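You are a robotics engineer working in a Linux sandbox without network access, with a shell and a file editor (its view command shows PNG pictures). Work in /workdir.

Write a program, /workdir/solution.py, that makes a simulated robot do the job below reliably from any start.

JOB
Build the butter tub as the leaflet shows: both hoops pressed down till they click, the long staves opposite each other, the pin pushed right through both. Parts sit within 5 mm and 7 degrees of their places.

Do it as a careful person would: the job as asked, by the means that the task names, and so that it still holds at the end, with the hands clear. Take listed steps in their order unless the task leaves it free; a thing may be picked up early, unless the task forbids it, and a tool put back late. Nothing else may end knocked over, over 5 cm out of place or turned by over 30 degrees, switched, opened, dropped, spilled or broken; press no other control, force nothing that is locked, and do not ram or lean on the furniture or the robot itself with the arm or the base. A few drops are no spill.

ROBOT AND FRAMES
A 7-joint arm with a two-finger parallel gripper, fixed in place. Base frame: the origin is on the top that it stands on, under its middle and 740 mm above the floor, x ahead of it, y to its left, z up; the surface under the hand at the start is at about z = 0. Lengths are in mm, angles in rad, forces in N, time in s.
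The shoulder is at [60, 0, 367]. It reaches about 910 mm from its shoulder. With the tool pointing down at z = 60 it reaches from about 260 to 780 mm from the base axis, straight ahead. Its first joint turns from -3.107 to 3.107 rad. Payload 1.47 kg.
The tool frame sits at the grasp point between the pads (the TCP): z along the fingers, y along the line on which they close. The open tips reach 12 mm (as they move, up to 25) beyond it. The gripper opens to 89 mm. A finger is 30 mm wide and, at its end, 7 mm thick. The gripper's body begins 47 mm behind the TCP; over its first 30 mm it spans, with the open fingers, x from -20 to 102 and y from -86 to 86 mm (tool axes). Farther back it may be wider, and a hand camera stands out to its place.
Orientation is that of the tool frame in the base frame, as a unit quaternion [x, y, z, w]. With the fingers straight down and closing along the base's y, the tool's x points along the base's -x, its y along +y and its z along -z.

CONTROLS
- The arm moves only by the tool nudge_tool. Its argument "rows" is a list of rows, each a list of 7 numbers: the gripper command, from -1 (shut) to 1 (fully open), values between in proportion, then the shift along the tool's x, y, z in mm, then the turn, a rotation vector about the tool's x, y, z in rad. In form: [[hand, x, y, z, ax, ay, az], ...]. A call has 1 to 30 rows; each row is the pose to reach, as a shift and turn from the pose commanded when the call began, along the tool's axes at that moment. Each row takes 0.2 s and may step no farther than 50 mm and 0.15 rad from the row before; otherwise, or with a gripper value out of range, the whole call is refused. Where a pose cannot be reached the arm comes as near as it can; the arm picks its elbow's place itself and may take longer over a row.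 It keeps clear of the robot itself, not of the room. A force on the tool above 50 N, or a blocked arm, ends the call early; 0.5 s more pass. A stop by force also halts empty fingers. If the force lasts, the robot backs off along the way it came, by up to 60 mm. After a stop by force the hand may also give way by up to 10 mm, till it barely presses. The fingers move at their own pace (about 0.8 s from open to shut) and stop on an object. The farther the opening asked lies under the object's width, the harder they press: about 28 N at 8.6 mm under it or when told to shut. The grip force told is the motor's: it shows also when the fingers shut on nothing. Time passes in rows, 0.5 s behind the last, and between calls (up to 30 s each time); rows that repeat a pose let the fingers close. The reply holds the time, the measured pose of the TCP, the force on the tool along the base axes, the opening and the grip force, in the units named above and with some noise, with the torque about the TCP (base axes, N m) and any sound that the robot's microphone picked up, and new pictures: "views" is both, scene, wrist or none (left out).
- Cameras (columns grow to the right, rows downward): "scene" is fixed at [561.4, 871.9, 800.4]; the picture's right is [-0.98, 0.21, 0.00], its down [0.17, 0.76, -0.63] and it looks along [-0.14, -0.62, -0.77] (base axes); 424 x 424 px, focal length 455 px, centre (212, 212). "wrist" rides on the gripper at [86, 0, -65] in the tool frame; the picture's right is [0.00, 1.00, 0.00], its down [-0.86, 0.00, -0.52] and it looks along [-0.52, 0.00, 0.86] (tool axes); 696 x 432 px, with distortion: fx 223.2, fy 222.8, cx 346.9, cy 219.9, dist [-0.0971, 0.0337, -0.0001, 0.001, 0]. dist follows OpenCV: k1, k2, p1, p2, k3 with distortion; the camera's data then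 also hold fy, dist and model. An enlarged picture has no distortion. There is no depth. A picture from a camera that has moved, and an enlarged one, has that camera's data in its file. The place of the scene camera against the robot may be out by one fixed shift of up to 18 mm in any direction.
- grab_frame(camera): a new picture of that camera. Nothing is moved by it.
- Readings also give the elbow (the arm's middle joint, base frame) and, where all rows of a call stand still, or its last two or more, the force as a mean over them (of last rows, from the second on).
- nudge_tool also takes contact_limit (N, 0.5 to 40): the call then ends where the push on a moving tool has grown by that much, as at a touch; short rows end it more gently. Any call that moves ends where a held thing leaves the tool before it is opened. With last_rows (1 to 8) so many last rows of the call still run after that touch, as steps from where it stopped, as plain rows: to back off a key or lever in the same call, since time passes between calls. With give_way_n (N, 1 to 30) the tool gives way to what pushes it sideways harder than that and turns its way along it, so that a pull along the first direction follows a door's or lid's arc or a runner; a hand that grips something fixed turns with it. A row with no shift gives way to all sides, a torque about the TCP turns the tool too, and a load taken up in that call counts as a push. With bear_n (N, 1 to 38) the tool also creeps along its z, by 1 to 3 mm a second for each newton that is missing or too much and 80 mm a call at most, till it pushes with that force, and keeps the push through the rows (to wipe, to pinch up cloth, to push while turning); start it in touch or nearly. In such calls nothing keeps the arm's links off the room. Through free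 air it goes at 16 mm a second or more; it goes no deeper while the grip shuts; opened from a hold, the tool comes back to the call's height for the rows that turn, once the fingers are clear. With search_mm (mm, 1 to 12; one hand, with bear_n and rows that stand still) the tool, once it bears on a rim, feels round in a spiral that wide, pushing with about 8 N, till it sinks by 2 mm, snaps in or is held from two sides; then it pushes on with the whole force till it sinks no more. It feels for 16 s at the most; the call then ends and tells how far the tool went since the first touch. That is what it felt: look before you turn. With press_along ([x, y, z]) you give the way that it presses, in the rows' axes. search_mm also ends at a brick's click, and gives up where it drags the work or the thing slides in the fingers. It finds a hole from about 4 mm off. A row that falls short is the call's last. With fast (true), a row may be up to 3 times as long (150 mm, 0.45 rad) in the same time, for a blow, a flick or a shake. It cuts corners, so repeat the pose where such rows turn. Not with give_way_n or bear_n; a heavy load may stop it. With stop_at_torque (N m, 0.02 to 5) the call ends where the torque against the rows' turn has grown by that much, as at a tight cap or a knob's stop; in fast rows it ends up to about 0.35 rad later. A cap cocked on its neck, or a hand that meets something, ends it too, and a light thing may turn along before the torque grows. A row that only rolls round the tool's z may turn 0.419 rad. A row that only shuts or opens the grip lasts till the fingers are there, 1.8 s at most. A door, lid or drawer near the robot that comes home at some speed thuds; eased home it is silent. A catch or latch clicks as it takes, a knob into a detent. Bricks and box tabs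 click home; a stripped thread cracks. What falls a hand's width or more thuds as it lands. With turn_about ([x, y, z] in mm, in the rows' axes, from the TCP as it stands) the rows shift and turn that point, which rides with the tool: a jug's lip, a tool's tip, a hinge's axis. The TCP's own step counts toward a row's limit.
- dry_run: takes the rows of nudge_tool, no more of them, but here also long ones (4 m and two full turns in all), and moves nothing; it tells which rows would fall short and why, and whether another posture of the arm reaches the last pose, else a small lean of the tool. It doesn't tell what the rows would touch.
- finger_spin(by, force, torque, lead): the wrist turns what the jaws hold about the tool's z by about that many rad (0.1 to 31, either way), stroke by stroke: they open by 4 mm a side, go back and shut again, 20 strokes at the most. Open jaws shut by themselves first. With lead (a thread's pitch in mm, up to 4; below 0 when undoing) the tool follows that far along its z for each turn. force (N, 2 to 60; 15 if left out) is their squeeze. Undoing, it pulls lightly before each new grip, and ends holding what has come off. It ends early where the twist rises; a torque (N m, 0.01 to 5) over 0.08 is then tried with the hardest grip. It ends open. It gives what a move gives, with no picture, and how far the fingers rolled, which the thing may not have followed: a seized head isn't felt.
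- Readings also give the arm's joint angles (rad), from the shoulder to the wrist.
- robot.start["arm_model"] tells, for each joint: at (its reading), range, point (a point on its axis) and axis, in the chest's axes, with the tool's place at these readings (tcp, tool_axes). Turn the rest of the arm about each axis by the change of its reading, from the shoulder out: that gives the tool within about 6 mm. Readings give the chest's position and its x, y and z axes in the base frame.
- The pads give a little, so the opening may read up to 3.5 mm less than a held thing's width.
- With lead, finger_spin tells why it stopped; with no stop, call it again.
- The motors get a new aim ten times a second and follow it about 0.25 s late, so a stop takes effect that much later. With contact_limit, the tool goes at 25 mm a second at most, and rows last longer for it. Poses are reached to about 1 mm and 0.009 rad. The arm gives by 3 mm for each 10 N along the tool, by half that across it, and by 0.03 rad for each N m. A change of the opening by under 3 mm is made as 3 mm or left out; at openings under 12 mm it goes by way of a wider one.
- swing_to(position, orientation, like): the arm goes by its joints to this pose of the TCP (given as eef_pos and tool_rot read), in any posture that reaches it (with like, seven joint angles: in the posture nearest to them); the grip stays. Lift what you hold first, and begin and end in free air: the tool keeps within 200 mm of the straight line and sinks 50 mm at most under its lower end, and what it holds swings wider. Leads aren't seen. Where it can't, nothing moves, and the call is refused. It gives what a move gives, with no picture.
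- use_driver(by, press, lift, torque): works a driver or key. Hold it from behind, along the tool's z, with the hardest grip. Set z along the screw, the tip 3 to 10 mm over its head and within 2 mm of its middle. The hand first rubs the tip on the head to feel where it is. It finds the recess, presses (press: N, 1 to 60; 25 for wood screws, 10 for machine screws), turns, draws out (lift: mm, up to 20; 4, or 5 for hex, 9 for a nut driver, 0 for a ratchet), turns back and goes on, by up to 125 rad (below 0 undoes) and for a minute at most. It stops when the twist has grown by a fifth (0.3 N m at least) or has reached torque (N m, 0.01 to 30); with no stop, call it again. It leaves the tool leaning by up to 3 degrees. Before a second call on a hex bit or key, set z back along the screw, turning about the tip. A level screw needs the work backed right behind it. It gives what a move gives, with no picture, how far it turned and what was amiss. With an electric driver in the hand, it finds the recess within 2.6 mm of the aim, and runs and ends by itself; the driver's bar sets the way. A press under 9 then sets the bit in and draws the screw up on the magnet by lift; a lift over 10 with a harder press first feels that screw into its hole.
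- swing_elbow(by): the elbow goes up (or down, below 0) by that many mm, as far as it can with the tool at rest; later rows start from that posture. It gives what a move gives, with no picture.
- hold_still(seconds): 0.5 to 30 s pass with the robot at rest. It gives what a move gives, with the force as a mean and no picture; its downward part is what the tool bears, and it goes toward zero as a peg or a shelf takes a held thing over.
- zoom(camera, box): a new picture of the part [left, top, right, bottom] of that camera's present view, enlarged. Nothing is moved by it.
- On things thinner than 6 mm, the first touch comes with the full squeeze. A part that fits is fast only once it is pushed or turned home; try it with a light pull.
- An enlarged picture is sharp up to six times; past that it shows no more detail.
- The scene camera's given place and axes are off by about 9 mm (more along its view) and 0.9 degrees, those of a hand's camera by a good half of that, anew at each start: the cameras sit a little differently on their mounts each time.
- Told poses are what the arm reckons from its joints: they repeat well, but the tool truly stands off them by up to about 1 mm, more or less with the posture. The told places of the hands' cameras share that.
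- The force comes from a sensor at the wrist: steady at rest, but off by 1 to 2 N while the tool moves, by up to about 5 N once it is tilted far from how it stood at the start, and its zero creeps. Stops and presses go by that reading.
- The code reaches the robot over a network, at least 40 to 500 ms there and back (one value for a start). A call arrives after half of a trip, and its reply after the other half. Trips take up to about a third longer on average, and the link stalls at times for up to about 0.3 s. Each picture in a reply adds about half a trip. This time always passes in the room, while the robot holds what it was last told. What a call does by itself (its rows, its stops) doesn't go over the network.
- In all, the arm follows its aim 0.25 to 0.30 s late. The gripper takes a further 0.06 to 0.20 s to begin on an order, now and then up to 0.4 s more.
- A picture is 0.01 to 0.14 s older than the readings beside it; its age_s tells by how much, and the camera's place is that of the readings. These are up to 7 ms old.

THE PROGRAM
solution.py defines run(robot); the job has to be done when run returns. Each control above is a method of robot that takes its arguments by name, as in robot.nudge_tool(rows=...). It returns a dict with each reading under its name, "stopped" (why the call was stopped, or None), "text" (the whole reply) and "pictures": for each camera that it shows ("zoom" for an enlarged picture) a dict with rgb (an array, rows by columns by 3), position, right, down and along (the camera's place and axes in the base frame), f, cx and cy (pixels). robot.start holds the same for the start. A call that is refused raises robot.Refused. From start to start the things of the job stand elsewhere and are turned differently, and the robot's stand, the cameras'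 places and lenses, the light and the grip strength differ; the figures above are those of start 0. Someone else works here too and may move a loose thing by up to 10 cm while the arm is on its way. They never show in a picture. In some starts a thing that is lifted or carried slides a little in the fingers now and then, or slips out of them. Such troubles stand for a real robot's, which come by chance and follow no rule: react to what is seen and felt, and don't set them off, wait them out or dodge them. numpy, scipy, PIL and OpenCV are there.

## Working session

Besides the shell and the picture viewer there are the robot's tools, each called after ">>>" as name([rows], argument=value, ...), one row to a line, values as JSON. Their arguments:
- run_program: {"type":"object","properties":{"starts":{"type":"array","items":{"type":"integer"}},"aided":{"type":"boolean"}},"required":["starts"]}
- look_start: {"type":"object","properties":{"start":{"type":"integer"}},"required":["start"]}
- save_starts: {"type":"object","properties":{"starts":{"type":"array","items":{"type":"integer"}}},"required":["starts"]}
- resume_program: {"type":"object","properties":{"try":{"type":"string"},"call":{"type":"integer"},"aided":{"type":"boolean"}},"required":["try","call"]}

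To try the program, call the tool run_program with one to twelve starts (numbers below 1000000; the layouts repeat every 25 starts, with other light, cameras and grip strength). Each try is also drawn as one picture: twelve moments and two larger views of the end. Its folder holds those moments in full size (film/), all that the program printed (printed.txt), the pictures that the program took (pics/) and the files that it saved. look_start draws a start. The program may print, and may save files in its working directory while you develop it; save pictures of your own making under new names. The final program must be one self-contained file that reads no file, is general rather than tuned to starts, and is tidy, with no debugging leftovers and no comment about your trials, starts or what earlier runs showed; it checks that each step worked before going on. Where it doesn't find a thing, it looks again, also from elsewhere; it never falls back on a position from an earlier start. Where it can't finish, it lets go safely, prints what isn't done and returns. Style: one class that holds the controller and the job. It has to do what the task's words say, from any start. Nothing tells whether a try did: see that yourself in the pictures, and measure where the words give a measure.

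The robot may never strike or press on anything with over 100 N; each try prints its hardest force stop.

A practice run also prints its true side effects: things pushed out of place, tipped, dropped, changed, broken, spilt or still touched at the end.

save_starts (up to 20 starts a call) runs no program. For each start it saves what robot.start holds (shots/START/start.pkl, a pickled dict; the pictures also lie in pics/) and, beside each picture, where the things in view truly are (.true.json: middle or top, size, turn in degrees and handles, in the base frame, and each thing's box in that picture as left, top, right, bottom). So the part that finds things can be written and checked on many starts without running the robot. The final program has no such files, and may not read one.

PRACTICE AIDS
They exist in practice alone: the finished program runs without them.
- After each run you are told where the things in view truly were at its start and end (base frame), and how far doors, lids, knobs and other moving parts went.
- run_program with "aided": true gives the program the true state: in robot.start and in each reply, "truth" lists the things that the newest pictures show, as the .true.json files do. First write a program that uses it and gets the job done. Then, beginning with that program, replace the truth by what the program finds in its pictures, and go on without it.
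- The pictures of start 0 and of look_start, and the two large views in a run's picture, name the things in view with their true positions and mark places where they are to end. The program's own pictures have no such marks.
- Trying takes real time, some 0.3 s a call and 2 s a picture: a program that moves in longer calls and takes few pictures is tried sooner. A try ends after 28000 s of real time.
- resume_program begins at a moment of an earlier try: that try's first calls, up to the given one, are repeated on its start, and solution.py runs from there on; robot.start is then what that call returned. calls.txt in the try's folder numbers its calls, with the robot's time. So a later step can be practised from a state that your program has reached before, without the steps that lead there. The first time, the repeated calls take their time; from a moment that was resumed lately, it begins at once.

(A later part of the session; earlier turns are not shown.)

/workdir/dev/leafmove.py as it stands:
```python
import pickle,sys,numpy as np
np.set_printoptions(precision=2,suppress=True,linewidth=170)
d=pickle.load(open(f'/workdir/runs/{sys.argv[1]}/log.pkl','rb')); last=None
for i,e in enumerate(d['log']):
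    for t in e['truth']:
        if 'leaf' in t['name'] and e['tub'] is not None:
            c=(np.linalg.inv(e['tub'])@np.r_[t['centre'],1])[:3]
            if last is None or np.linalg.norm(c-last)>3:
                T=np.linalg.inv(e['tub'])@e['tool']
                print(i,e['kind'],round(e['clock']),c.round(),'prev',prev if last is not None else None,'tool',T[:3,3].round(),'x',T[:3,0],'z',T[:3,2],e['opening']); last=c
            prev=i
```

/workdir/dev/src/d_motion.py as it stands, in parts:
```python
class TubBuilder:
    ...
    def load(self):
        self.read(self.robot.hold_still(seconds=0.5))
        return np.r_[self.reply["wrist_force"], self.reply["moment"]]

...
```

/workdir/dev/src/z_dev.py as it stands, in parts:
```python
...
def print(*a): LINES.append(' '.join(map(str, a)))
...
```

>>> run_program(starts=[607,609,610,611,612,613,614,615], aided=true)

```text
start 607: the program ran to its end; ended at 1045 s after 712 calls; force stops 0; side effects: none; picture: runs/075_start607/film.png
truly, at the start (base frame, mm): long stave middle [655.0, 44.0, 77.0], turned -141.0 degrees; short stave middle [598.0, 114.0, 58.0], turned -141.0 degrees; short stave middle [544.0, 70.0, 58.0], turned -141.0 degrees; short stave middle [490.0, 26.0, 58.0], turned -141.0 degrees; long stave middle [492.0, -88.0, 77.0], turned -141.0 degrees; short stave middle [436.0, -19.0, 58.0], turned -141.0 degrees; short stave middle [601.0, 0.0, 58.0], turned -141.0 degrees; short stave middle [547.0, -44.0, 58.0], turned -141.0 degrees; tub lid middle [573.0, 316.0, 17.0], turned -168.0 degrees; locking pin middle [252.0, -356.0, 22.0], turned -107.0 degrees; wide hoop middle [153.0, -215.0, 14.0], turned -135.0 degrees; narrow hoop middle [-53.0, -309.0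, 10.0], turned -131.0 degrees; stave stand middle [545.0, 13.0, 11.0], turned -141.0 degrees; tub bottom middle [283.0, -99.0, 15.0], turned -135.0 degrees
truly, at the end (base frame, mm): long stave middle [325.0, -57.0, 85.0], turned 135.0 degrees; short stave middle [224.0, -100.0, 66.0], turned -90.0 degrees; long stave middle [241.0, -141.0, 85.0], turned -45.0 degrees; short stave middle [282.0, -158.0, 66.0], turned -1.0 degrees; short stave middle [241.0, -57.0, 66.0], turned -134.0 degrees; tub lid middle [283.0, -99.0, 127.0], turned -135.0 degrees; locking pin middle [283.0, -98.0, 131.0], turned -135.0 degrees; wide hoop middle [283.0, -99.0, 26.0], turned -106.0 degrees; narrow hoop middle [283.0, -99.0, 104.0], turned -99.0 degrees; tub bottom middle [283.0, -99.0, 15.0], turned -135.0 degrees; pin rest middle [254.0, -353.0, 12.0], turned -107.0 degrees; tub leaflet middle [593.0, -226.0, 133.0], turned -133.0 degrees
['DONE 1045.1']

start 609: the program ran to its end; ended at 1148 s after 768 calls; force stops 0; side effects: none; picture: runs/075_start609/film.png
truly, at the start (base frame, mm): long stave middle [436.0, 203.0, 77.0], turned -105.0 degrees; short stave middle [349.0, 226.0, 58.0], turned -105.0 degrees; short stave middle [331.0, 158.0, 58.0], turned -105.0 degrees; short stave middle [313.0, 91.0, 58.0], turned -105.0 degrees; long stave middle [381.0, 0.0, 77.0], turned -105.0 degrees; short stave middle [294.0, 23.0, 58.0], turned -105.0 degrees; short stave middle [418.0, 135.0, 58.0], turned -105.0 degrees; short stave middle [400.0, 67.0, 58.0], turned -105.0 degrees; tub lid middle [142.0, 386.0, 17.0], turned -10.0 degrees; locking pin middle [485.0, -459.0, 7.0], turned 112.0 degrees; wide hoop middle [200.0,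 -365.0, 14.0], turned -102.0 degrees; narrow hoop middle [217.0, -562.0, 10.0], turned -87.0 degrees; tub leaflet middle [579.0, -100.0, 133.0], turned -90.0 degrees; tub bottom middle [270.0, -170.0, 15.0], turned -90.0 degrees; pin rest middle [390.0, -390.0, 12.0], turned -90.0 degrees; stave stand middle [365.0, 113.0, 11.0], turned -105.0 degrees
truly, at the end (base frame, mm): long stave middle [271.0, -227.0, 85.0], turned 0.0 degrees; short stave middle [210.0, -170.0, 66.0], turned -90.0 degrees; long stave middle [270.0, -109.0, 85.0], turned -179.0 degrees; short stave middle [228.0, -211.0, 66.0], turned -45.0 degrees; short stave middle [313.0, -210.0, 66.0], turned 45.0 degrees; tub lid middle [270.0, -167.0, 127.0], turned 90.0 degrees; locking pin middle [270.0, -171.0, 131.0], turned -91.0 degrees; wide hoop middle [270.0, -169.0, 26.0], turned -72.0 degrees; narrow hoop middle [270.0, -169.0, 104.0], turned -56.0 degrees; tub bottom middle [270.0, -169.0, 15.0], turned -90.0 degrees; pin rest middle [390.0, -390.0, 12.0], turned -90.0 degrees; tub leaflet middle [579.0, -100.0, 133.0], turned -90.0 degrees
['DONE 1147.5']

start 610: the program ran to its end; ended at 1172 s after 657 calls; force stops 0; side effects: none; picture: runs/075_start610/film.png
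truly, at the start (base frame, mm): long stave middle [306.0, 323.0, 77.0], turned -90.0 degrees; short stave middle [216.0, 324.0, 58.0], turned -90.0 degrees; short stave middle [215.0, 254.0, 58.0], turned -90.0 degrees; short stave middle [215.0, 184.0, 58.0], turned -90.0 degrees; long stave middle [304.0, 113.0, 77.0], turned -90.0 degrees; short stave middle [215.0, 114.0, 58.0], turned -90.0 degrees; short stave middle [305.0, 253.0, 58.0], turned -90.0 degrees; short stave middle [305.0, 183.0, 58.0], turned -90.0 degrees; tub lid middle [285.0, 489.0, 17.0], turned 68.0 degrees; locking pin middle [462.0, -257.0, 22.0], turned -53.0 degrees; wide hoop middle [182.0, -260.0, 14.0], turned -85.0 degrees; narrow hoop middle [191.0, -462.0, 10.0], turned -95.0 degrees; stave stand middle [260.0, 219.0, 11.0], turned -90.0 degrees; tub leaflet middle [548.0, 74.0, 133.0], turned -93.0 degrees; juniper billet middle [590.0, 450.0, 20.0], turned -87.0 degrees
truly, at the end (base frame, mm): long stave middle [270.0, -10.0, 85.0], turned -180.0 degrees; short stave middle [210.0, -71.0, 66.0], turned -89.0 degrees; short stave middle [228.0, -113.0, 66.0], turned -45.0 degrees; short stave middle [228.0, -28.0, 66.0], turned -134.0 degrees; long stave middle [270.0, -130.0, 85.0], turned 0.0 degrees; short stave middle [311.0, -111.0, 66.0], turned 45.0 degrees; short stave middle [311.0, -28.0, 66.0], turned 135.0 degrees; short stave middle [329.0, -70.0, 66.0], turned 90.0 degrees; tub lid middle [271.0, -70.0, 127.0], turned -90.0 degrees; locking pin middle [270.0, -70.0, 131.0], turned -90.0 degrees; wide hoop middle [270.0, -70.0, 26.0], turned -56.0 degrees; narrow hoop middle [270.0, -70.0, 104.0], turned -65.0 degrees; tub bottom middle [270.0, -70.0, 15.0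], turned -90.0 degrees; pin rest middle [458.0, -256.0, 12.0], turned -53.0 degrees; tub leaflet middle [548.0, 74.0, 133.0], turned -93.0 degrees
['DONE 1172.0']

start 611: the program ran to its end; ended at 939 s after 666 calls; force stops 0; side effects: none; picture: runs/075_start611/film.png
truly, at the start (base frame, mm): long stave middle [611.0, -315.0, 77.0], turned 178.0 degrees; short stave middle [614.0, -225.0, 58.0], turned 178.0 degrees; short stave middle [544.0, -222.0, 58.0], turned 178.0 degrees; short stave middle [474.0, -220.0, 58.0], turned 178.0 degrees; long stave middle [401.0, -308.0, 77.0], turned 178.0 degrees; short stave middle [404.0, -218.0, 58.0], turned 178.0 degrees; short stave middle [541.0, -312.0, 58.0], turned 178.0 degrees; short stave middle [471.0, -310.0, 58.0], turned 178.0 degrees; tub lid middle [691.0, -57.0, 17.0], turned 99.0 degrees; locking pin middle [35.0, -372.0, 22.0], turned -177.0 degrees; wide hoop middle [40.0, -239.0, 14.0], turned 155.0 degrees; narrow hoop middle [-177.0, -233.0, 10.0], turned 166.0 degrees; stave stand middle [507.0, -266.0, 11.0], turned 178.0 degrees; tub bottom middle [230.0, -270.0, 15.0], turned 180.0 degrees
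truly, at the end (base frame, mm): long stave middle [289.0, -271.0, 85.0], turned 90.0 degrees; short stave middle [272.0, -229.0, 66.0], turned 135.0 degrees; short stave middle [271.0, -312.0, 66.0], turned 45.0 degrees; short stave middle [230.0, -212.0, 66.0], turned 180.0 degrees; long stave middle [171.0, -271.0, 85.0], turned -90.0 degrees; short stave middle [188.0, -229.0, 66.0], turned -136.0 degrees; short stave middle [188.0, -313.0, 66.0], turned -45.0 degrees; tub lid middle [230.0, -271.0, 127.0], turned 0.0 degrees; locking pin middle [229.0, -272.0, 131.0], turned 180.0 degrees; wide hoop middle [230.0, -271.0, 26.0], turned -177.0 degrees; narrow hoop middle [230.0, -271.0, 104.0], turned -165.0 degrees; tub bottom middle [230.0, -271.0, 15.0], turned 180.0 degrees; pin rest middle [38.0, -372.0, 12.0], turned -177.0 degrees; tub leaflet middle [296.0, -538.0, 133.0], turned 176.0 degrees
['DONE 939.5']

start 612: the program ran to its end; ended at 1024 s after 697 calls; force stops 0; side effects: none; picture: runs/075_start612/film.png
truly, at the start (base frame, mm): long stave middle [485.0, 234.0, 77.0], turned -119.0 degrees; short stave middle [407.0, 278.0, 58.0], turned -119.0 degrees; short stave middle [373.0, 217.0, 58.0], turned -119.0 degrees; short stave middle [339.0, 155.0, 58.0], turned -119.0 degrees; long stave middle [383.0, 50.0, 77.0], turned -119.0 degrees; short stave middle [305.0, 94.0, 58.0], turned -119.0 degrees; short stave middle [451.0, 173.0, 58.0], turned -119.0 degrees; short stave middle [417.0, 112.0, 58.0], turned -119.0 degrees; tub lid middle [674.0, 119.0, 17.0], turned 154.0 degrees; locking pin middle [201.0, -348.0, 22.0], turned -130.0 degrees; narrow hoop middle [-57.0, -316.0, 10.0], turned -140.0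 degrees; stave stand middle [395.0, 164.0, 11.0], turned -119.0 degrees; tub bottom middle [283.0, -99.0, 15.0], turned -135.0 degrees; tub leaflet middle [482.0, -297.0, 133.0], turned -133.0 degrees; juniper billet middle [877.0, 42.0, 20.0], turned -132.0 degrees
truly, at the end (base frame, mm): long stave middle [240.0, -139.0, 85.0], turned -45.0 degrees; short stave middle [223.0, -98.0, 66.0], turned -90.0 degrees; short stave middle [283.0, -40.0, 66.0], turned 180.0 degrees; long stave middle [325.0, -57.0, 85.0], turned 135.0 degrees; short stave middle [282.0, -158.0, 66.0], turned -1.0 degrees; short stave middle [241.0, -56.0, 66.0], turned -134.0 degrees; tub lid middle [284.0, -98.0, 127.0], turned 44.0 degrees; locking pin middle [283.0, -98.0, 131.0], turned -136.0 degrees; wide hoop middle [283.0, -98.0, 26.0], turned -109.0 degrees; narrow hoop middle [283.0, -98.0, 104.0], turned -110.0 degrees; tub bottom middle [283.0, -98.0, 15.0], turned -135.0 degrees; pin rest middle [204.0, -346.0, 12.0], turned -130.0 degrees; tub leaflet middle [482.0, -297.0, 133.0], turned -133.0 degrees
['DONE 1024.2']

start 613: the program ran to its end; ended at 1019 s after 672 calls; force stops 0; side effects: none; picture: runs/075_start613/film.png
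truly, at the start (base frame, mm): long stave middle [319.0, 496.0, 77.0], turned -78.0 degrees; short stave middle [231.0, 478.0, 58.0], turned -78.0 degrees; short stave middle [245.0, 410.0, 58.0], turned -78.0 degrees; short stave middle [259.0, 341.0, 58.0], turned -78.0 degrees; long stave middle [361.0, 291.0, 77.0], turned -78.0 degrees; short stave middle [273.0, 273.0, 58.0], turned -78.0 degrees; short stave middle [333.0, 428.0, 58.0], turned -78.0 degrees; short stave middle [347.0, 359.0, 58.0], turned -78.0 degrees; tub lid middle [150.0, 625.0, 17.0], turned 9.0 degrees; locking pin middle [357.0, -90.0, 22.0], turned -99.0 degrees; wide hoop middle [206.0, -46.0, 14.0], turned -99.0 degrees; narrow hoop middle [157.0, -268.0, 10.0], turned -59.0 degrees; stave stand middle [295.0, 385.0, 11.0], turned -78.0 degrees; tub bottom middle [270.0, 130.0, 15.0], turned -90.0 degrees; tub leaflet middle [564.0, 236.0, 133.0], turned -90.0 degrees
truly, at the end (base frame, mm): long stave middle [270.0, 190.0, 85.0], turned 180.0 degrees; short stave middle [229.0, 172.0, 66.0], turned -135.0 degrees; short stave middle [311.0, 172.0, 66.0], turned 135.0 degrees; long stave middle [270.0, 70.0, 85.0], turned 0.0 degrees; short stave middle [312.0, 88.0, 66.0], turned 44.0 degrees; short stave middle [228.0, 89.0, 66.0], turned -45.0 degrees; short stave middle [211.0, 130.0, 66.0], turned -91.0 degrees; tub lid middle [271.0, 130.0, 127.0], turned -90.0 degrees; locking pin middle [269.0, 131.0, 131.0], turned -90.0 degrees; wide hoop middle [270.0, 130.0, 26.0], turned -68.0 degrees; narrow hoop middle [270.0, 130.0, 104.0], turned -30.0 degrees; tub bottom middle [270.0, 130.0, 15.0], turned -90.0 degrees; pin rest middle [358.0, -87.0, 12.0], turned -99.0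 degrees; tub leaflet middle [564.0, 236.0, 133.0], turned -90.0 degrees; stave stand middle [295.0, 385.0, 11.0], turned -78.0 degrees
['DONE 1018.9']

start 614: the program ran to its end; ended at 2658 s after 1303 calls; force stops 3, the hardest at 64 N; side effects: none; picture: runs/075_start614/film.png
truly, at the start (base frame, mm): long stave middle [692.0, 89.0, 77.0], turned -139.0 degrees; short stave middle [633.0, 157.0, 58.0], turned -139.0 degrees; short stave middle [580.0, 111.0, 58.0], turned -139.0 degrees; short stave middle [527.0, 65.0, 58.0], turned -139.0 degrees; long stave middle [533.0, -48.0, 77.0], turned -139.0 degrees; short stave middle [474.0, 19.0, 58.0], turned -139.0 degrees; short stave middle [639.0, 43.0, 58.0], turned -139.0 degrees; short stave middle [586.0, -3.0, 58.0], turned -139.0 degrees; tub lid middle [688.0, 350.0, 17.0], turned -101.0 degrees; locking pin middle [316.0, -234.0, 22.0], turned -140.0 degrees; wide hoop middle [167.0, -180.0, 14.0], turned -117.0 degrees; narrow hoop middle [8.0, -299.0, 10.0], turned -149.0 degrees; tub leaflet middle [597.0, -208.0, 133.0], turned -134.0 degrees; pin rest middle [319.0, -232.0, 12.0], turned -140.0 degrees; tub bottom middle [318.0, -64.0, 15.0], turned -135.0 degrees; stave stand middle [583.0, 55.0, 11.0], turned -139.0 degrees
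truly, at the end (base frame, mm): long stave middle [276.0, -105.0, 85.0], turned -46.0 degrees; short stave middle [277.0, -22.0, 66.0], turned -135.0 degrees; long stave middle [361.0, -21.0, 85.0], turned 136.0 degrees; short stave middle [260.0, -63.0, 66.0], turned -90.0 degrees; short stave middle [318.0, -123.0, 66.0], turned -1.0 degrees; short stave middle [319.0, -5.0, 66.0], turned -180.0 degrees; tub lid middle [320.0, -64.0, 127.0], turned 45.0 degrees; locking pin middle [318.0, -63.0, 131.0], turned -135.0 degrees; wide hoop middle [319.0, -64.0, 26.0], turned -89.0 degrees; narrow hoop middle [319.0, -64.0, 104.0], turned -120.0 degrees; tub bottom middle [319.0, -64.0, 15.0], turned -135.0 degrees; pin rest middle [319.0, -232.0, 12.0], turned -140.0 degrees; tub leaflet middle [616.0, -239.0, 133.0], turned -138.0 degrees
['DONE 2657.5']

start 615: the program ran to its end; ended at 1178 s after 678 calls; force stops 0; side effects: none; picture: runs/075_start615/film.png
truly, at the start (base frame, mm): long stave middle [430.0, 599.0, 77.0], turned -111.0 degrees; short stave middle [346.0, 632.0, 58.0], turned -111.0 degrees; short stave middle [321.0, 567.0, 58.0], turned -111.0 degrees; short stave middle [295.0, 501.0, 58.0], turned -111.0 degrees; long stave middle [354.0, 404.0, 77.0], turned -111.0 degrees; short stave middle [270.0, 436.0, 58.0], turned -111.0 degrees; short stave middle [405.0, 534.0, 58.0], turned -111.0 degrees; short stave middle [379.0, 469.0, 58.0], turned -111.0 degrees; tub lid middle [255.0, 776.0, 17.0], turned -177.0 degrees; locking pin middle [381.0, -30.0, 22.0], turned -81.0 degrees; wide hoop middle [223.0, 36.0, 14.0], turned -94.0 degrees; narrow hoop middle [261.0, -150.0, 10.0], turned -91.0 degrees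; tub leaflet middle [582.0, 279.0, 133.0], turned -89.0 degrees; tub bottom middle [270.0, 230.0, 15.0], turned -90.0 degrees; pin rest middle [381.0, -26.0, 12.0], turned -81.0 degrees; stave stand middle [350.0, 518.0, 11.0], turned -111.0 degrees
truly, at the end (base frame, mm): long stave middle [271.0, 290.0, 85.0], turned 179.0 degrees; short stave middle [230.0, 272.0, 66.0], turned -135.0 degrees; short stave middle [229.0, 189.0, 66.0], turned -45.0 degrees; short stave middle [211.0, 231.0, 66.0], turned -91.0 degrees; long stave middle [271.0, 171.0, 85.0], turned -1.0 degrees; short stave middle [312.0, 190.0, 66.0], turned 45.0 degrees; short stave middle [330.0, 231.0, 66.0], turned 90.0 degrees; tub lid middle [271.0, 231.0, 127.0], turned -90.0 degrees; locking pin middle [271.0, 231.0, 131.0], turned -90.0 degrees; wide hoop middle [271.0, 230.0, 26.0], turned -62.0 degrees; narrow hoop middle [271.0, 230.0, 104.0], turned -62.0 degrees; tub bottom middle [271.0, 230.0, 15.0], turned -90.0 degrees; pin rest middle [381.0, -27.0, 12.0], turned -81.0 degrees; tub leaflet middle [582.0, 279.0, 133.0], turned -89.0 degrees
['DONE 1177.5']
```

```bash
cd /workdir; grep -n 'Setback\|!!\|rescue\|drag\|fallen\|EVENT\|wrist\|choose [0-9][0-9][0-9]' runs/075_start614/log.txt | cut -c1-200 | sed 's/(the readings are from after the stop)//' | head -90; python dev/leafmove.py 075_start614
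```

```text
2:  wrist 0 [-0.3 -0.3  0.   2.3  0.   1.1  1.6]
17:  wrist 0 [-0.8 -0.3  0.1  2.3  0.   1.1  1.6]
35:  wrist 0 [-0.9 -0.3  0.1  2.3  0.   1.1  1.6]
47:  wrist -1 [ 0.2  0.5 -1.4  1.8 -2.6 -1.3 -2.1]
69:   !! heard: snap [318.5 -63.6  71. ] [ 0.1  0.4 -0.6  2.5 -2.5 -0.4 -2.3] 0.0
77:EVENT slide locking pin [-7.   3.1 -5.6] 33.0
79:   !! stopped in row 2: the force on the tool passed its limit at 64 N  [484.4 -21.2  51.3] [ 1.2  1.  -1.1  2.5 -0.9 -0.5 -0.8] 7.1
80:Setback: the arm did not get where it should
83:EVENT slide locking pin [ 0.4 -0.4 -2. ] 4.0
96:  wrist 0 [-0.9 -0.3  0.1  2.3  0.   1.1  1.6]
100:  [66 t580] fallen long stave d [-154.8  171.    19.5] [-34.5 -84.   29. ] 0.61 err [-0.8 -0.   0.7] tilt 89/90
105:  [72 t620] fallen short stave d [-170.4   55.5   38.6] [ 83.   84.3 -55.5] 0.75 err [-0.9 -0.6 -0.2] tilt 111/111
109:  [73 t620] rescue [37.9 72.8] [-18.6  -0.   61.5] 64.42 upright 1.0
118:  [83 t712] fallen short stave d [ 480.1 -199.1    0. ] [ 0.   0.  94.8] 0.8 err [ 0.4  0.9 -0. ] tilt 0/0
119:  [83 t712] choose 105.39 0
126:   !! out of reach, : row 12 (row 12: the arm would meet the robot's body; short by 4.0 mm and 0.0 rad) [ 267.8 -112.   189.7] [-1.3 -0.9  0.9  3.   0.8  1.  -0.3] 9.9
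127:Setback: the stave met something on the way down
139:  wrist 0 [-0.8 -0.3  0.1  2.3  0.   1.1  1.5]
146:  wrist 1 [-1.8  0.5  1.4  1.8  2.6 -1.3 -1. ]
156:  wrist 0 [-0.9 -0.3  0.1  2.3  0.   1.1  1.5]
190:  wrist -1 [ 0.2  0.5 -1.4  1.8 -2.6 -1.3 -2.1]
223:  [145 t1296] choose 447.45 0
224:  wrist 0 [-0.8 -0.3  0.   2.3  0.   1.1  1.6]
226:  [146 t1344] drag [129.9  75.    0. ] [0.4, 0.6, -1.0]
228:  wrist 0 [-0.8 -0.3  0.1  2.3  0.   1.1  1.6]
232:  [152 t1402] fallen long stave d [-238.6  193.     7.8] [ -2.7 -90.   -2.2] 0.66 err [-1.3  0.2  1.1] tilt 90/90
234:  [153 t1402] choose 667.92 0
236:  [154 t1435] drag [129.9  75.    0. ] [-1.4, -0.5, 6.4]
241:  [160 t1473] fallen long stave d [-383.   219.1    9.9] [ -6.5 -90.5  -8.5] 0.69 err [ 0.1 -0.6  0.9] tilt 91/90
245:  [161 t1488] choose 134.31 0
246:  [161 t1488] rescue [17.9 72.8] [16.9  0.  61.5] 64.42 upright 1.0
249:   !! stopped in row 2: the force on the tool passed its limit at 50 N  [795.4  87.4  37.5] [ 0.1  1.3  0.   0.8 -0.3  0.8 -0.2] 0.0
250:Setback: the fingers did not close on the long stave
266:  [173 t1583] fallen long stave d [-378.   249.5   10. ] [ -3.  -90.1  -4.7] 0.64 err [ 0.8 -0.4  0.2] tilt 90/90
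270:  [174 t1591] choose 161.42 0
271:  [174 t1591] rescue [17.3 72.8] [16.9  0.  61.5] 64.42 upright 1.0
274:Setback: the fingers did not get down to the long stave
289:  [181 t1655] choose 249.56 0
290:  [181 t1655] rescue [1. 0.] [ 13.5   0.  113. ] 64.42 upright 0.0
293:Setback: the fingers did not get down to the long stave
307:  [188 t1719] choose 351.65 0
309:  [189 t1746] drag [-38.8 144.9   0. ] [1.4, 0.1, 6.6]
314:  [195 t1782] fallen long stave d [-448.8  105.6    8.3] [-11.5 -89.7  -9.2] 0.72 err [-1.1 -0.   0.4] tilt 90/90
317:  [196 t1782] choose 140.74 0
318:  [196 t1782] rescue [17.5 72.8] [16.9  0.  61.5] 64.42 upright 1.0
323:   !! stopped in row 1: the force on the tool passed its limit at 50 N  [425.6 130.3  78.7] [-0.7  1.2  0.5  1.8  0.6  1.4 -2.6] 50.5
328:  [206 t1872] fallen long stave d [-221.3  -76.8    6.6] [-45.6  71.3  53.9] 0.59 err [-0.8  0.5 -0.5] tilt 81/81
332:  [207 t1872] rescue [ 7.9 72.8] [-18.6  -0.   61.5] 64.42 upright 1.0
341:  [217 t1960] fallen long stave d [-220.1  -80.3    0. ] [  -0.    -0.  -111.9] 0.82 err [ 0.2  0.2 -0. ] tilt 0/0
366:  [238 t2108] fallen locking pin d [358.2 111.9   6.3] [  2.1  -0.6 149. ] 0.65 err [0.8 0.5 0.3] tilt 2/23
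380:  [252 t2175] fallen locking pin d [-145.8   93.4   27.9] [ 1.6 -1.7 85.6] 0.54 err [-0.2  0.7 -0.1] tilt 2/23
381:  [252 t2175] choose 458.68 1
382:  wrist 1 [-1.8  0.5  1.4  1.8  2.6 -1.3 -1. ]
385:Setback: the fingers did not get down to the locking pin
387:  wrist 0 [-0.9 -0.3  0.1  2.3  0.   1.1  1.6]
402:  wrist -1 [ 0.2  0.5 -1.4  1.8 -2.6 -1.3 -2.1]
420:   !! heard: snap [312.5 -39.3 130.1] [ 1.2  1.2 -1.6  2.7 -1.7 -1.1  1.1] 89.6
431:  wrist 0 [-0.8 -0.3  0.   2.3  0.   1.1  1.6]
435:  [277 t2459] drag [-34.7 -17.7  -0. ] [2.7, 2.8, 4.5]
441:  [284 t2485] fallen tub lid d [-520.7  -32.6    0. ] [  -0.    -0.  -161.9] 0.76 err [ 0.5  0.3 -0. ] tilt 0/0
452:  wrist 0 [-0.9 -0.3  0.1  2.3  0.   1.1  1.6]
463:  [299 t2594] choose 121.29 1
464:  wrist 1 [-1.8  0.5  1.4  1.8  2.6 -1.3 -1. ]
9 find_resting 58 [-95. 299. 133.] prev None tool [-267.   99.  269.] x [-0.63 -0.78  0.  ] z [-0. -0. -1.] 88.7
147 look_around 1372 [-94. 311. 133.] prev 146 tool [-300.  211.  269.] x [-0.98 -0.21 -0.  ] z [ 0.  0. -1.] 0.0
155 look_around 1445 [-93. 317. 133.] prev 154 tool [-357.  209.  270.] x [-0.69 -0.72 -0.  ] z [ 0.  0. -1.] 0.0
204 look_around 1864 [-87. 335. 133.] prev 200 tool [-198.  -11.  209.] x [-0.5   0.87  0.  ] z [-0.  0. -1.] 65.1
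```

```bash
cd /workdir; sed -n '66,100p;243,250p;318,328p' runs/075_start614/log.txt | grep -v review | cut -c1-210; grep -n '' runs/075_start614/calls.txt | awk '$2>385 && $2<470' | cut -d: -f2 | tr '\n' '|' | cut -c1-1500
```

```text
  [49 t422] press 72.5 [-0.6 -0.3  8.9 -0.1 -0.   0. ]
  [49 t425] press 72.1 [-0.3  0.9 14.8 -0.1  0.   0. ]
  [49 t428] press 72.0 [-0.2  0.5 18.1 -0.1 -0.   0. ]
   !! heard: snap [318.5 -63.6  71. ] [ 0.1  0.4 -0.6  2.5 -2.5 -0.4 -2.3] 0.0
  [49 t431] press 71.0 [-0.4 -0.6 21.9 -0.1  0.   0. ]
  [50 t433] still locking pin d [-0.1 -1.9  0. ] [0. 0. 0.] 0.72 err [ 0.7 -0.9 -0. ] tilt 0/22
  [50 t433] choose 12.4 -1
  [51 t445] track locking pin d [-1.2  0.2  0. ] [0.  0.  0.1] 0.74 err [-0.4 -0.7 -0. ] tilt 0/22
  [52 t448] track locking pin d [-0.  0.  0.] [ 0.   0.  -0.1] 0.71 err [-0.5 -0.7 -0. ] tilt 0/22
  [53 t460] hold locking pin d [ 0.3 -0.   0.1] [-0.  -0.2 -0.2] 0.66 0.66 0.67 err [-0.9 -0.7  0. ] tilt 0/23
  [54 t468] hold locking pin d [0.2 1.9 7.9] [-4.9 33.5  3.1] 0.54 0.09 0.54 err [-2.2  2.1 -2.1] tilt 34/42 BAD
EVENT slide locking pin [-7.   3.1 -5.6] 33.0
  [55 t468] track pin rest d [ 2.8 -1.8  0. ] [ 0.  0. -1.] 0.5 err [-51.  260.8  -0. ] tilt 0/0 BAD
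   !! stopped in row 2: the force on the tool passed its limit at 64 N (the readings are from after the stop) [484.4 -21.2  51.3] [ 1.2  1.  -1.1  2.5 -0.9 -0.5 -0.8] 7.1
Setback: the arm did not get where it should
RECOVER at [-147.3   87.6   51.3]
  [56 t477] hold locking pin d [-1.8 -0.5  1.3] [0.  3.6 0.9] 0.68 0.16 0.68 err [-4.9  2.2 -2.4] tilt 37/44 BAD
EVENT slide locking pin [ 0.4 -0.4 -2. ] 4.0
  [56 t477] spot [340. 120.] 4.5 401.46
  [57 t497] hold locking pin d [ 0.3  0.  -0.2] [0.  0.3 0. ] 0.56 0.56 0.62 err [-3.4  1.8 -1.4] tilt 38/43 BAD
  [57 t508] choose 1.54 0
  [60 t525] choose 0.62 0
  wrist 0 [-0.9 -0.3  0.1  2.3  0.   1.1  1.6]
  [63 t562] hunt long stave 0.51
  [63 t562] choose 6.9 0
  [66 t580] closer long stave 0.61
  [66 t580] fallen long stave d [-154.8  171.    19.5] [-34.5 -84.   29. ] 0.61 err [-0.8 -0.   0.7] tilt 89/90
  [161 t1488] still long stave d [ 0.  -0.2 -0.2] [-0.1 -0.   0. ] 0.74 err [ 0.1 -0.7  0.7] tilt 91/90
  [161 t1488] spot [-220.  -80.] 14.3 387.28
  [161 t1488] choose 134.31 0
  [161 t1488] rescue [17.9 72.8] [16.9  0.  61.5] 64.42 upright 1.0
  [162 t1503] track long stave d [-0.   0.8  0.2] [ 0.2  0.  -0. ] 0.72 err [ 0.1 -0.1  0.9] tilt 91/90
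  [163 t1506] track long stave d [ 0.  -0.4 -0.6] [-0.1 -0.   0. ] 0.69 err [ 0.1 -0.5  0.3] tilt 91/90
   !! stopped in row 2: the force on the tool passed its limit at 50 N (the readings are from after the stop) [795.4  87.4  37.5] [ 0.1  1.3  0.   0.8 -0.3  0.8 -0.2] 0.0
Setback: the fingers did not close on the long stave
  [196 t1782] rescue [17.5 72.8] [16.9  0.  61.5] 64.42 upright 1.0
  [197 t1804] track long stave d [ 0.   0.2 -0.4] [-0.  0.  0.] 0.75 err [-1.1  0.3  0. ] tilt 90/90
  [198 t1806] track long stave d [-0.  -0.3  0.1] [-0.1  0.   0. ] 0.73 err [-1.1  0.1  0.1] tilt 90/90
  [199 t1817] hold long stave d [-0.  -0.6 -0.3] [0.3 0.3 0.3] 0.63 0.63 0.67 err [-0.1 -0.6  0.1] tilt 90/90
  [200 t1831] hold long stave d [-0.7  0.2 -0.1] [0.2 0.4 0.2] 0.71 0.71 0.74 err [-0.6 -0.6  0.2] tilt 1/0
   !! stopped in row 1: the force on the tool passed its limit at 50 N (the readings are from after the stop) [425.6 130.3  78.7] [-0.7  1.2  0.5  1.8  0.6  1.4 -2.6] 50.5
  [200 t1842] choose 0.75 0
  [203 t1853] hunt long stave 0.59
  [203 t1853] choose 0.86 0
  [206 t1872] closer long stave 0.59
  [206 t1872] fallen long stave d [-221.3  -76.8    6.6] [-45.6  71.3  53.9] 0.59 err [-0.8  0.5 -0.5] tilt 81/81
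164 385.2 s nudge_tool|165 387.0 s nudge_tool|166 388.1 s nudge_tool|167 388.6 s zoom|168 390.4 s nudge_tool|169 391.9 s nudge_tool|170 393.8 s nudge_tool|171 395.2 s nudge_tool|172 395.7 s zoom|173 397.4 s nudge_tool|174 398.6 s nudge_tool|175 400.6 s nudge_tool|176 402.5 s nudge_tool|177 403.9 s nudge_tool|178 404.3 s zoom|179 406.6 s nudge_tool|180 407.9 s nudge_tool|181 409.4 s hold_still|182 410.5 s nudge_tool|183 412.0 s hold_still|184 413.2 s nudge_tool|185 414.6 s hold_still|186 415.9 s nudge_tool|187 417.4 s hold_still|188 418.5 s nudge_tool|189 420.0 s hold_still|190 421.1 s nudge_tool|191 422.5 s hold_still|192 423.8 s nudge_tool|193 425.3 s hold_still|194 426.5 s nudge_tool|195 428.0 s hold_still|196 429.1 s nudge_tool|197 430.6 s hold_still|198 432.1 s nudge_tool|199 433.4 s nudge_tool|200 434.0 s zoom|201 436.4 s nudge_tool|202 437.7 s nudge_tool|203 443.5 s nudge_tool|204 445.1 s nudge_tool|205 445.6 s zoom|206 447.6 s nudge_tool|207 448.0 s zoom|208 449.7 s nudge_tool|209 450.9 s nudge_tool|210 452.1 s nudge_tool|211 453.2 s nudge_tool|212 455.4 s nudge_tool|213 457.2 s nudge_tool|214 458.9 s nudge_tool|215 460.0 s nudge_tool|216 460.5 s zoom|217 462.2 s nudge_tool|218 465.0 s nudge_tool|219 466.3 s nudge_tool|220 467.7 s nudge_tool|221 468.1 s zoom|222 469.6 s zoom|
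```

```bash
cd /workdir/dev; cat > show.py <<'E'
import pickle,sys,cv2,numpy as np
L=pickle.load(open(f'/workdir/runs/{sys.argv[1]}/log.pkl','rb'))['log']
ims=[]
for k in map(int,sys.argv[2:]):
    im=cv2.imdecode(L[k]['pic']['rgb'],1)[...,::-1].copy(); im=cv2.resize(im,(480,300)); cv2.putText(im,f"{k} {L[k]['kind']}",(5,18),0,.6,(255,255,255),2); ims.append(im)
while len(ims)%3: ims.append(0*ims[0])
cv2.imwrite('/workdir/dev/a.png',np.vstack([np.hstack(ims[i:i+3]) for i in range(0,len(ims),3)]))
E
python - <<'E'
import pickle,numpy as np
np.set_printoptions(precision=1,suppress=True,linewidth=170)
L=pickle.load(open('/workdir/runs/075_start614/log.pkl','rb'))['log']
for k in range(46,58):
    e=L[k]; T=np.linalg.inv(e['tub'])@e['tool']
    print(k,e['kind'],e['name'],round(e['clock']),T[:3,3],T[:3,0],T[:3,2],e['joints'],[((np.linalg.inv(e['tub'])@np.r_[t['centre'],1])[:3].round(),t['tilt'],t['foot_top_z']) for t in e['truth'] if t['name']=='locking pin'])
E
```

```text
46 track locking pin 377 [107.7 120.1  64. ] [ 1.  -0.1  0. ] [ 0. -0. -1.] [-0.2  0.7 -0.7  2.2 -2.3 -0.6 -2.2] [(array([122., 119.,  22.]), 0, [13.0, 31.0])]
47 see_hold locking pin 388 [106.9 119.8  85.2] [ 1.  -0.1 -0. ] [-0. -0. -1.] [-0.1  0.6 -0.8  2.2 -2.3 -0.6 -2.2] [(array([122., 119.,  72.]), 0, [63.0, 81.0])]
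48 see_hold locking pin 395 [-1.   0.3 92.9] [ 0.9  0.5 -0. ] [-0. -0. -1.] [ 0.3  0.4 -0.7  2.5 -2.6 -0.4 -2.2] [(array([12.,  7., 80.]), 0, [71.0, 89.0])]
49 inspect locking pin 404 [  0.3  -0.2 118.2] [ 0.9  0.5 -0. ] [-0. -0. -1.] [ 0.4  0.3 -0.8  2.5 -2.7 -0.5 -2.1] [(array([13.,  8., 45.]), 0, [36.0, 54.0])]
50 still_there locking pin 433 [ -0.5   0.1 122.7] [ 0.9  0.5 -0. ] [-0. -0. -1.] [ 0.4  0.3 -0.8  2.5 -2.7 -0.5 -2. ] [(array([13.,  7., 44.]), 22, [32.0, 56.0])]
51 track locking pin 445 [ 14.2   5.9 140.3] [-0.9 -0.5 -0. ] [ 0. -0. -1.] [ 0.9  0.8 -1.5  2.6 -2.  -0.9  0.4] [(array([13.,  7., 44.]), 22, [32.0, 56.0])]
52 track locking pin 448 [12.3  6.5 85.4] [-0.9 -0.5  0. ] [-0.  0. -1.] [ 0.7  0.8 -1.3  2.6 -1.8 -0.8  0.2] [(array([13.,  7., 44.]), 22, [32.0, 56.0])]
53 see_hold locking pin 460 [ 12.3   5.8 106.4] [-0.9 -0.5  0. ] [-0. -0. -1.] [ 0.8  0.8 -1.4  2.6 -1.9 -0.8  0.3] [(array([13.,  7., 94.]), 23, [82.0, 106.0])]
54 see_hold locking pin 468 [-144.6   94.1   84.9] [-0.1 -1.   0. ] [ 0. -0. -1.] [ 0.6  1.  -1.   1.9 -2.  -1.  -0.1] [(array([-144.,   97.,   81.]), 42, [23.0, 140.0])]
55 track pin rest 468 [-144.6   94.1   84.9] [-0.1 -1.   0. ] [ 0. -0. -1.] [ 0.6  1.  -1.   1.9 -2.  -1.  -0.1] [(array([-144.,   97.,   81.]), 42, [23.0, 140.0])]
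56 see_hold locking pin 477 [-148.2   86.9  102.5] [-0.1 -1.   0. ] [-0. -0. -1.] [-0.4  0.3  0.3  2.4 -0.2  0.4 -2.1] [(array([-147.,   91.,   99.]), 44, [35.0, 163.0])]
57 see_hold locking pin 497 [343.2 123.1 110.7] [ 0.9 -0.5  0. ] [ 0. -0. -1.] [-1.8  0.3  0.5  2.5 -0.3  0.4  1.8] [(array([341., 125., 107.]), 43, [43.0, 172.0])]
```

```bash
cd /workdir; ls dev/src; wc -l dev/src/*; head -40 runs/075_start614/log.txt
```

```text
a_head.py
b_shapes.py
c_vision.py
d_motion.py
e_eyes.py
e_eyes0.py
f_job.py
y_drop.py
z_aid0.py
z_all.py
z_data.py
z_dev.py
z_final.py
z_probe.py
z_resume.py
z_staves.py
z_x.py
   131 dev/src/a_head.py
   221 dev/src/b_shapes.py
   282 dev/src/c_vision.py
   248 dev/src/d_motion.py
   289 dev/src/e_eyes.py
    19 dev/src/e_eyes0.py
   530 dev/src/f_job.py
    20 dev/src/y_drop.py
   109 dev/src/z_aid0.py
     3 dev/src/z_all.py
    31 dev/src/z_data.py
    49 dev/src/z_dev.py
     4 dev/src/z_final.py
    16 dev/src/z_probe.py
    18 dev/src/z_resume.py
     5 dev/src/z_staves.py
    28 dev/src/z_x.py
  2003 total
  [0 t7] frame merit 0.59
  wrist 0 [-0.3 -0.3  0.   2.3  0.   1.1  1.6]
  [8 t44] mount [-5.3 -0.2  2.6] [ 0.9  5.  -3.2]
  [8 t44] guess stand 0.4
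  [8 t44] choose 2.14 0
  [9 t58] search stave stand 0.37
  [9 t58] choose 0.65 0
  [12 t69] confirm stave stand [0.24, 0.64]
  [12 t69] guess tub lid 0.1
  [12 t69] choose 1.45 0
  [13 t88] search tub lid 0.06
  [13 t88] choose 22.65 0
  [14 t94] search tub lid 0.02
  [14 t94] choose 16.52 0
  [15 t103] search tub lid 0.09
  [15 t103] choose 1.66 0
  wrist 0 [-0.8 -0.3  0.1  2.3  0.   1.1  1.6]
  [16 t124] search tub lid 0.07
  [16 t124] choose 4.34 0
  [17 t137] search tub lid 0.49
  [17 t137] choose 5.97 0
  [20 t149] confirm tub lid [0.79]
  [20 t149] guess locking pin 0.51
  [20 t149] choose 0.89 0
  [21 t176] search locking pin 0.53
  [21 t176] choose 0.85 0
  [24 t187] confirm locking pin [0.43, 0.68]
  [24 t187] guess pin rest 0.48
  [24 t187] choose 2.17 0
  [25 t200] search pin rest 0.18
  [25 t200] choose 0.29 0
  [28 t218] confirm pin rest [0.59]
  [28 t218] guess narrow hoop 0.65
  [28 t218] choose 0.62 0
  wrist 0 [-0.9 -0.3  0.1  2.3  0.   1.1  1.6]
  [29 t248] search narrow hoop 0.65
  [29 t248] choose 0.39 0
  [32 t258] confirm narrow hoop [0.77]
  [32 t258] guess wide hoop 0.56
  [32 t258] choose 14.11 0
```

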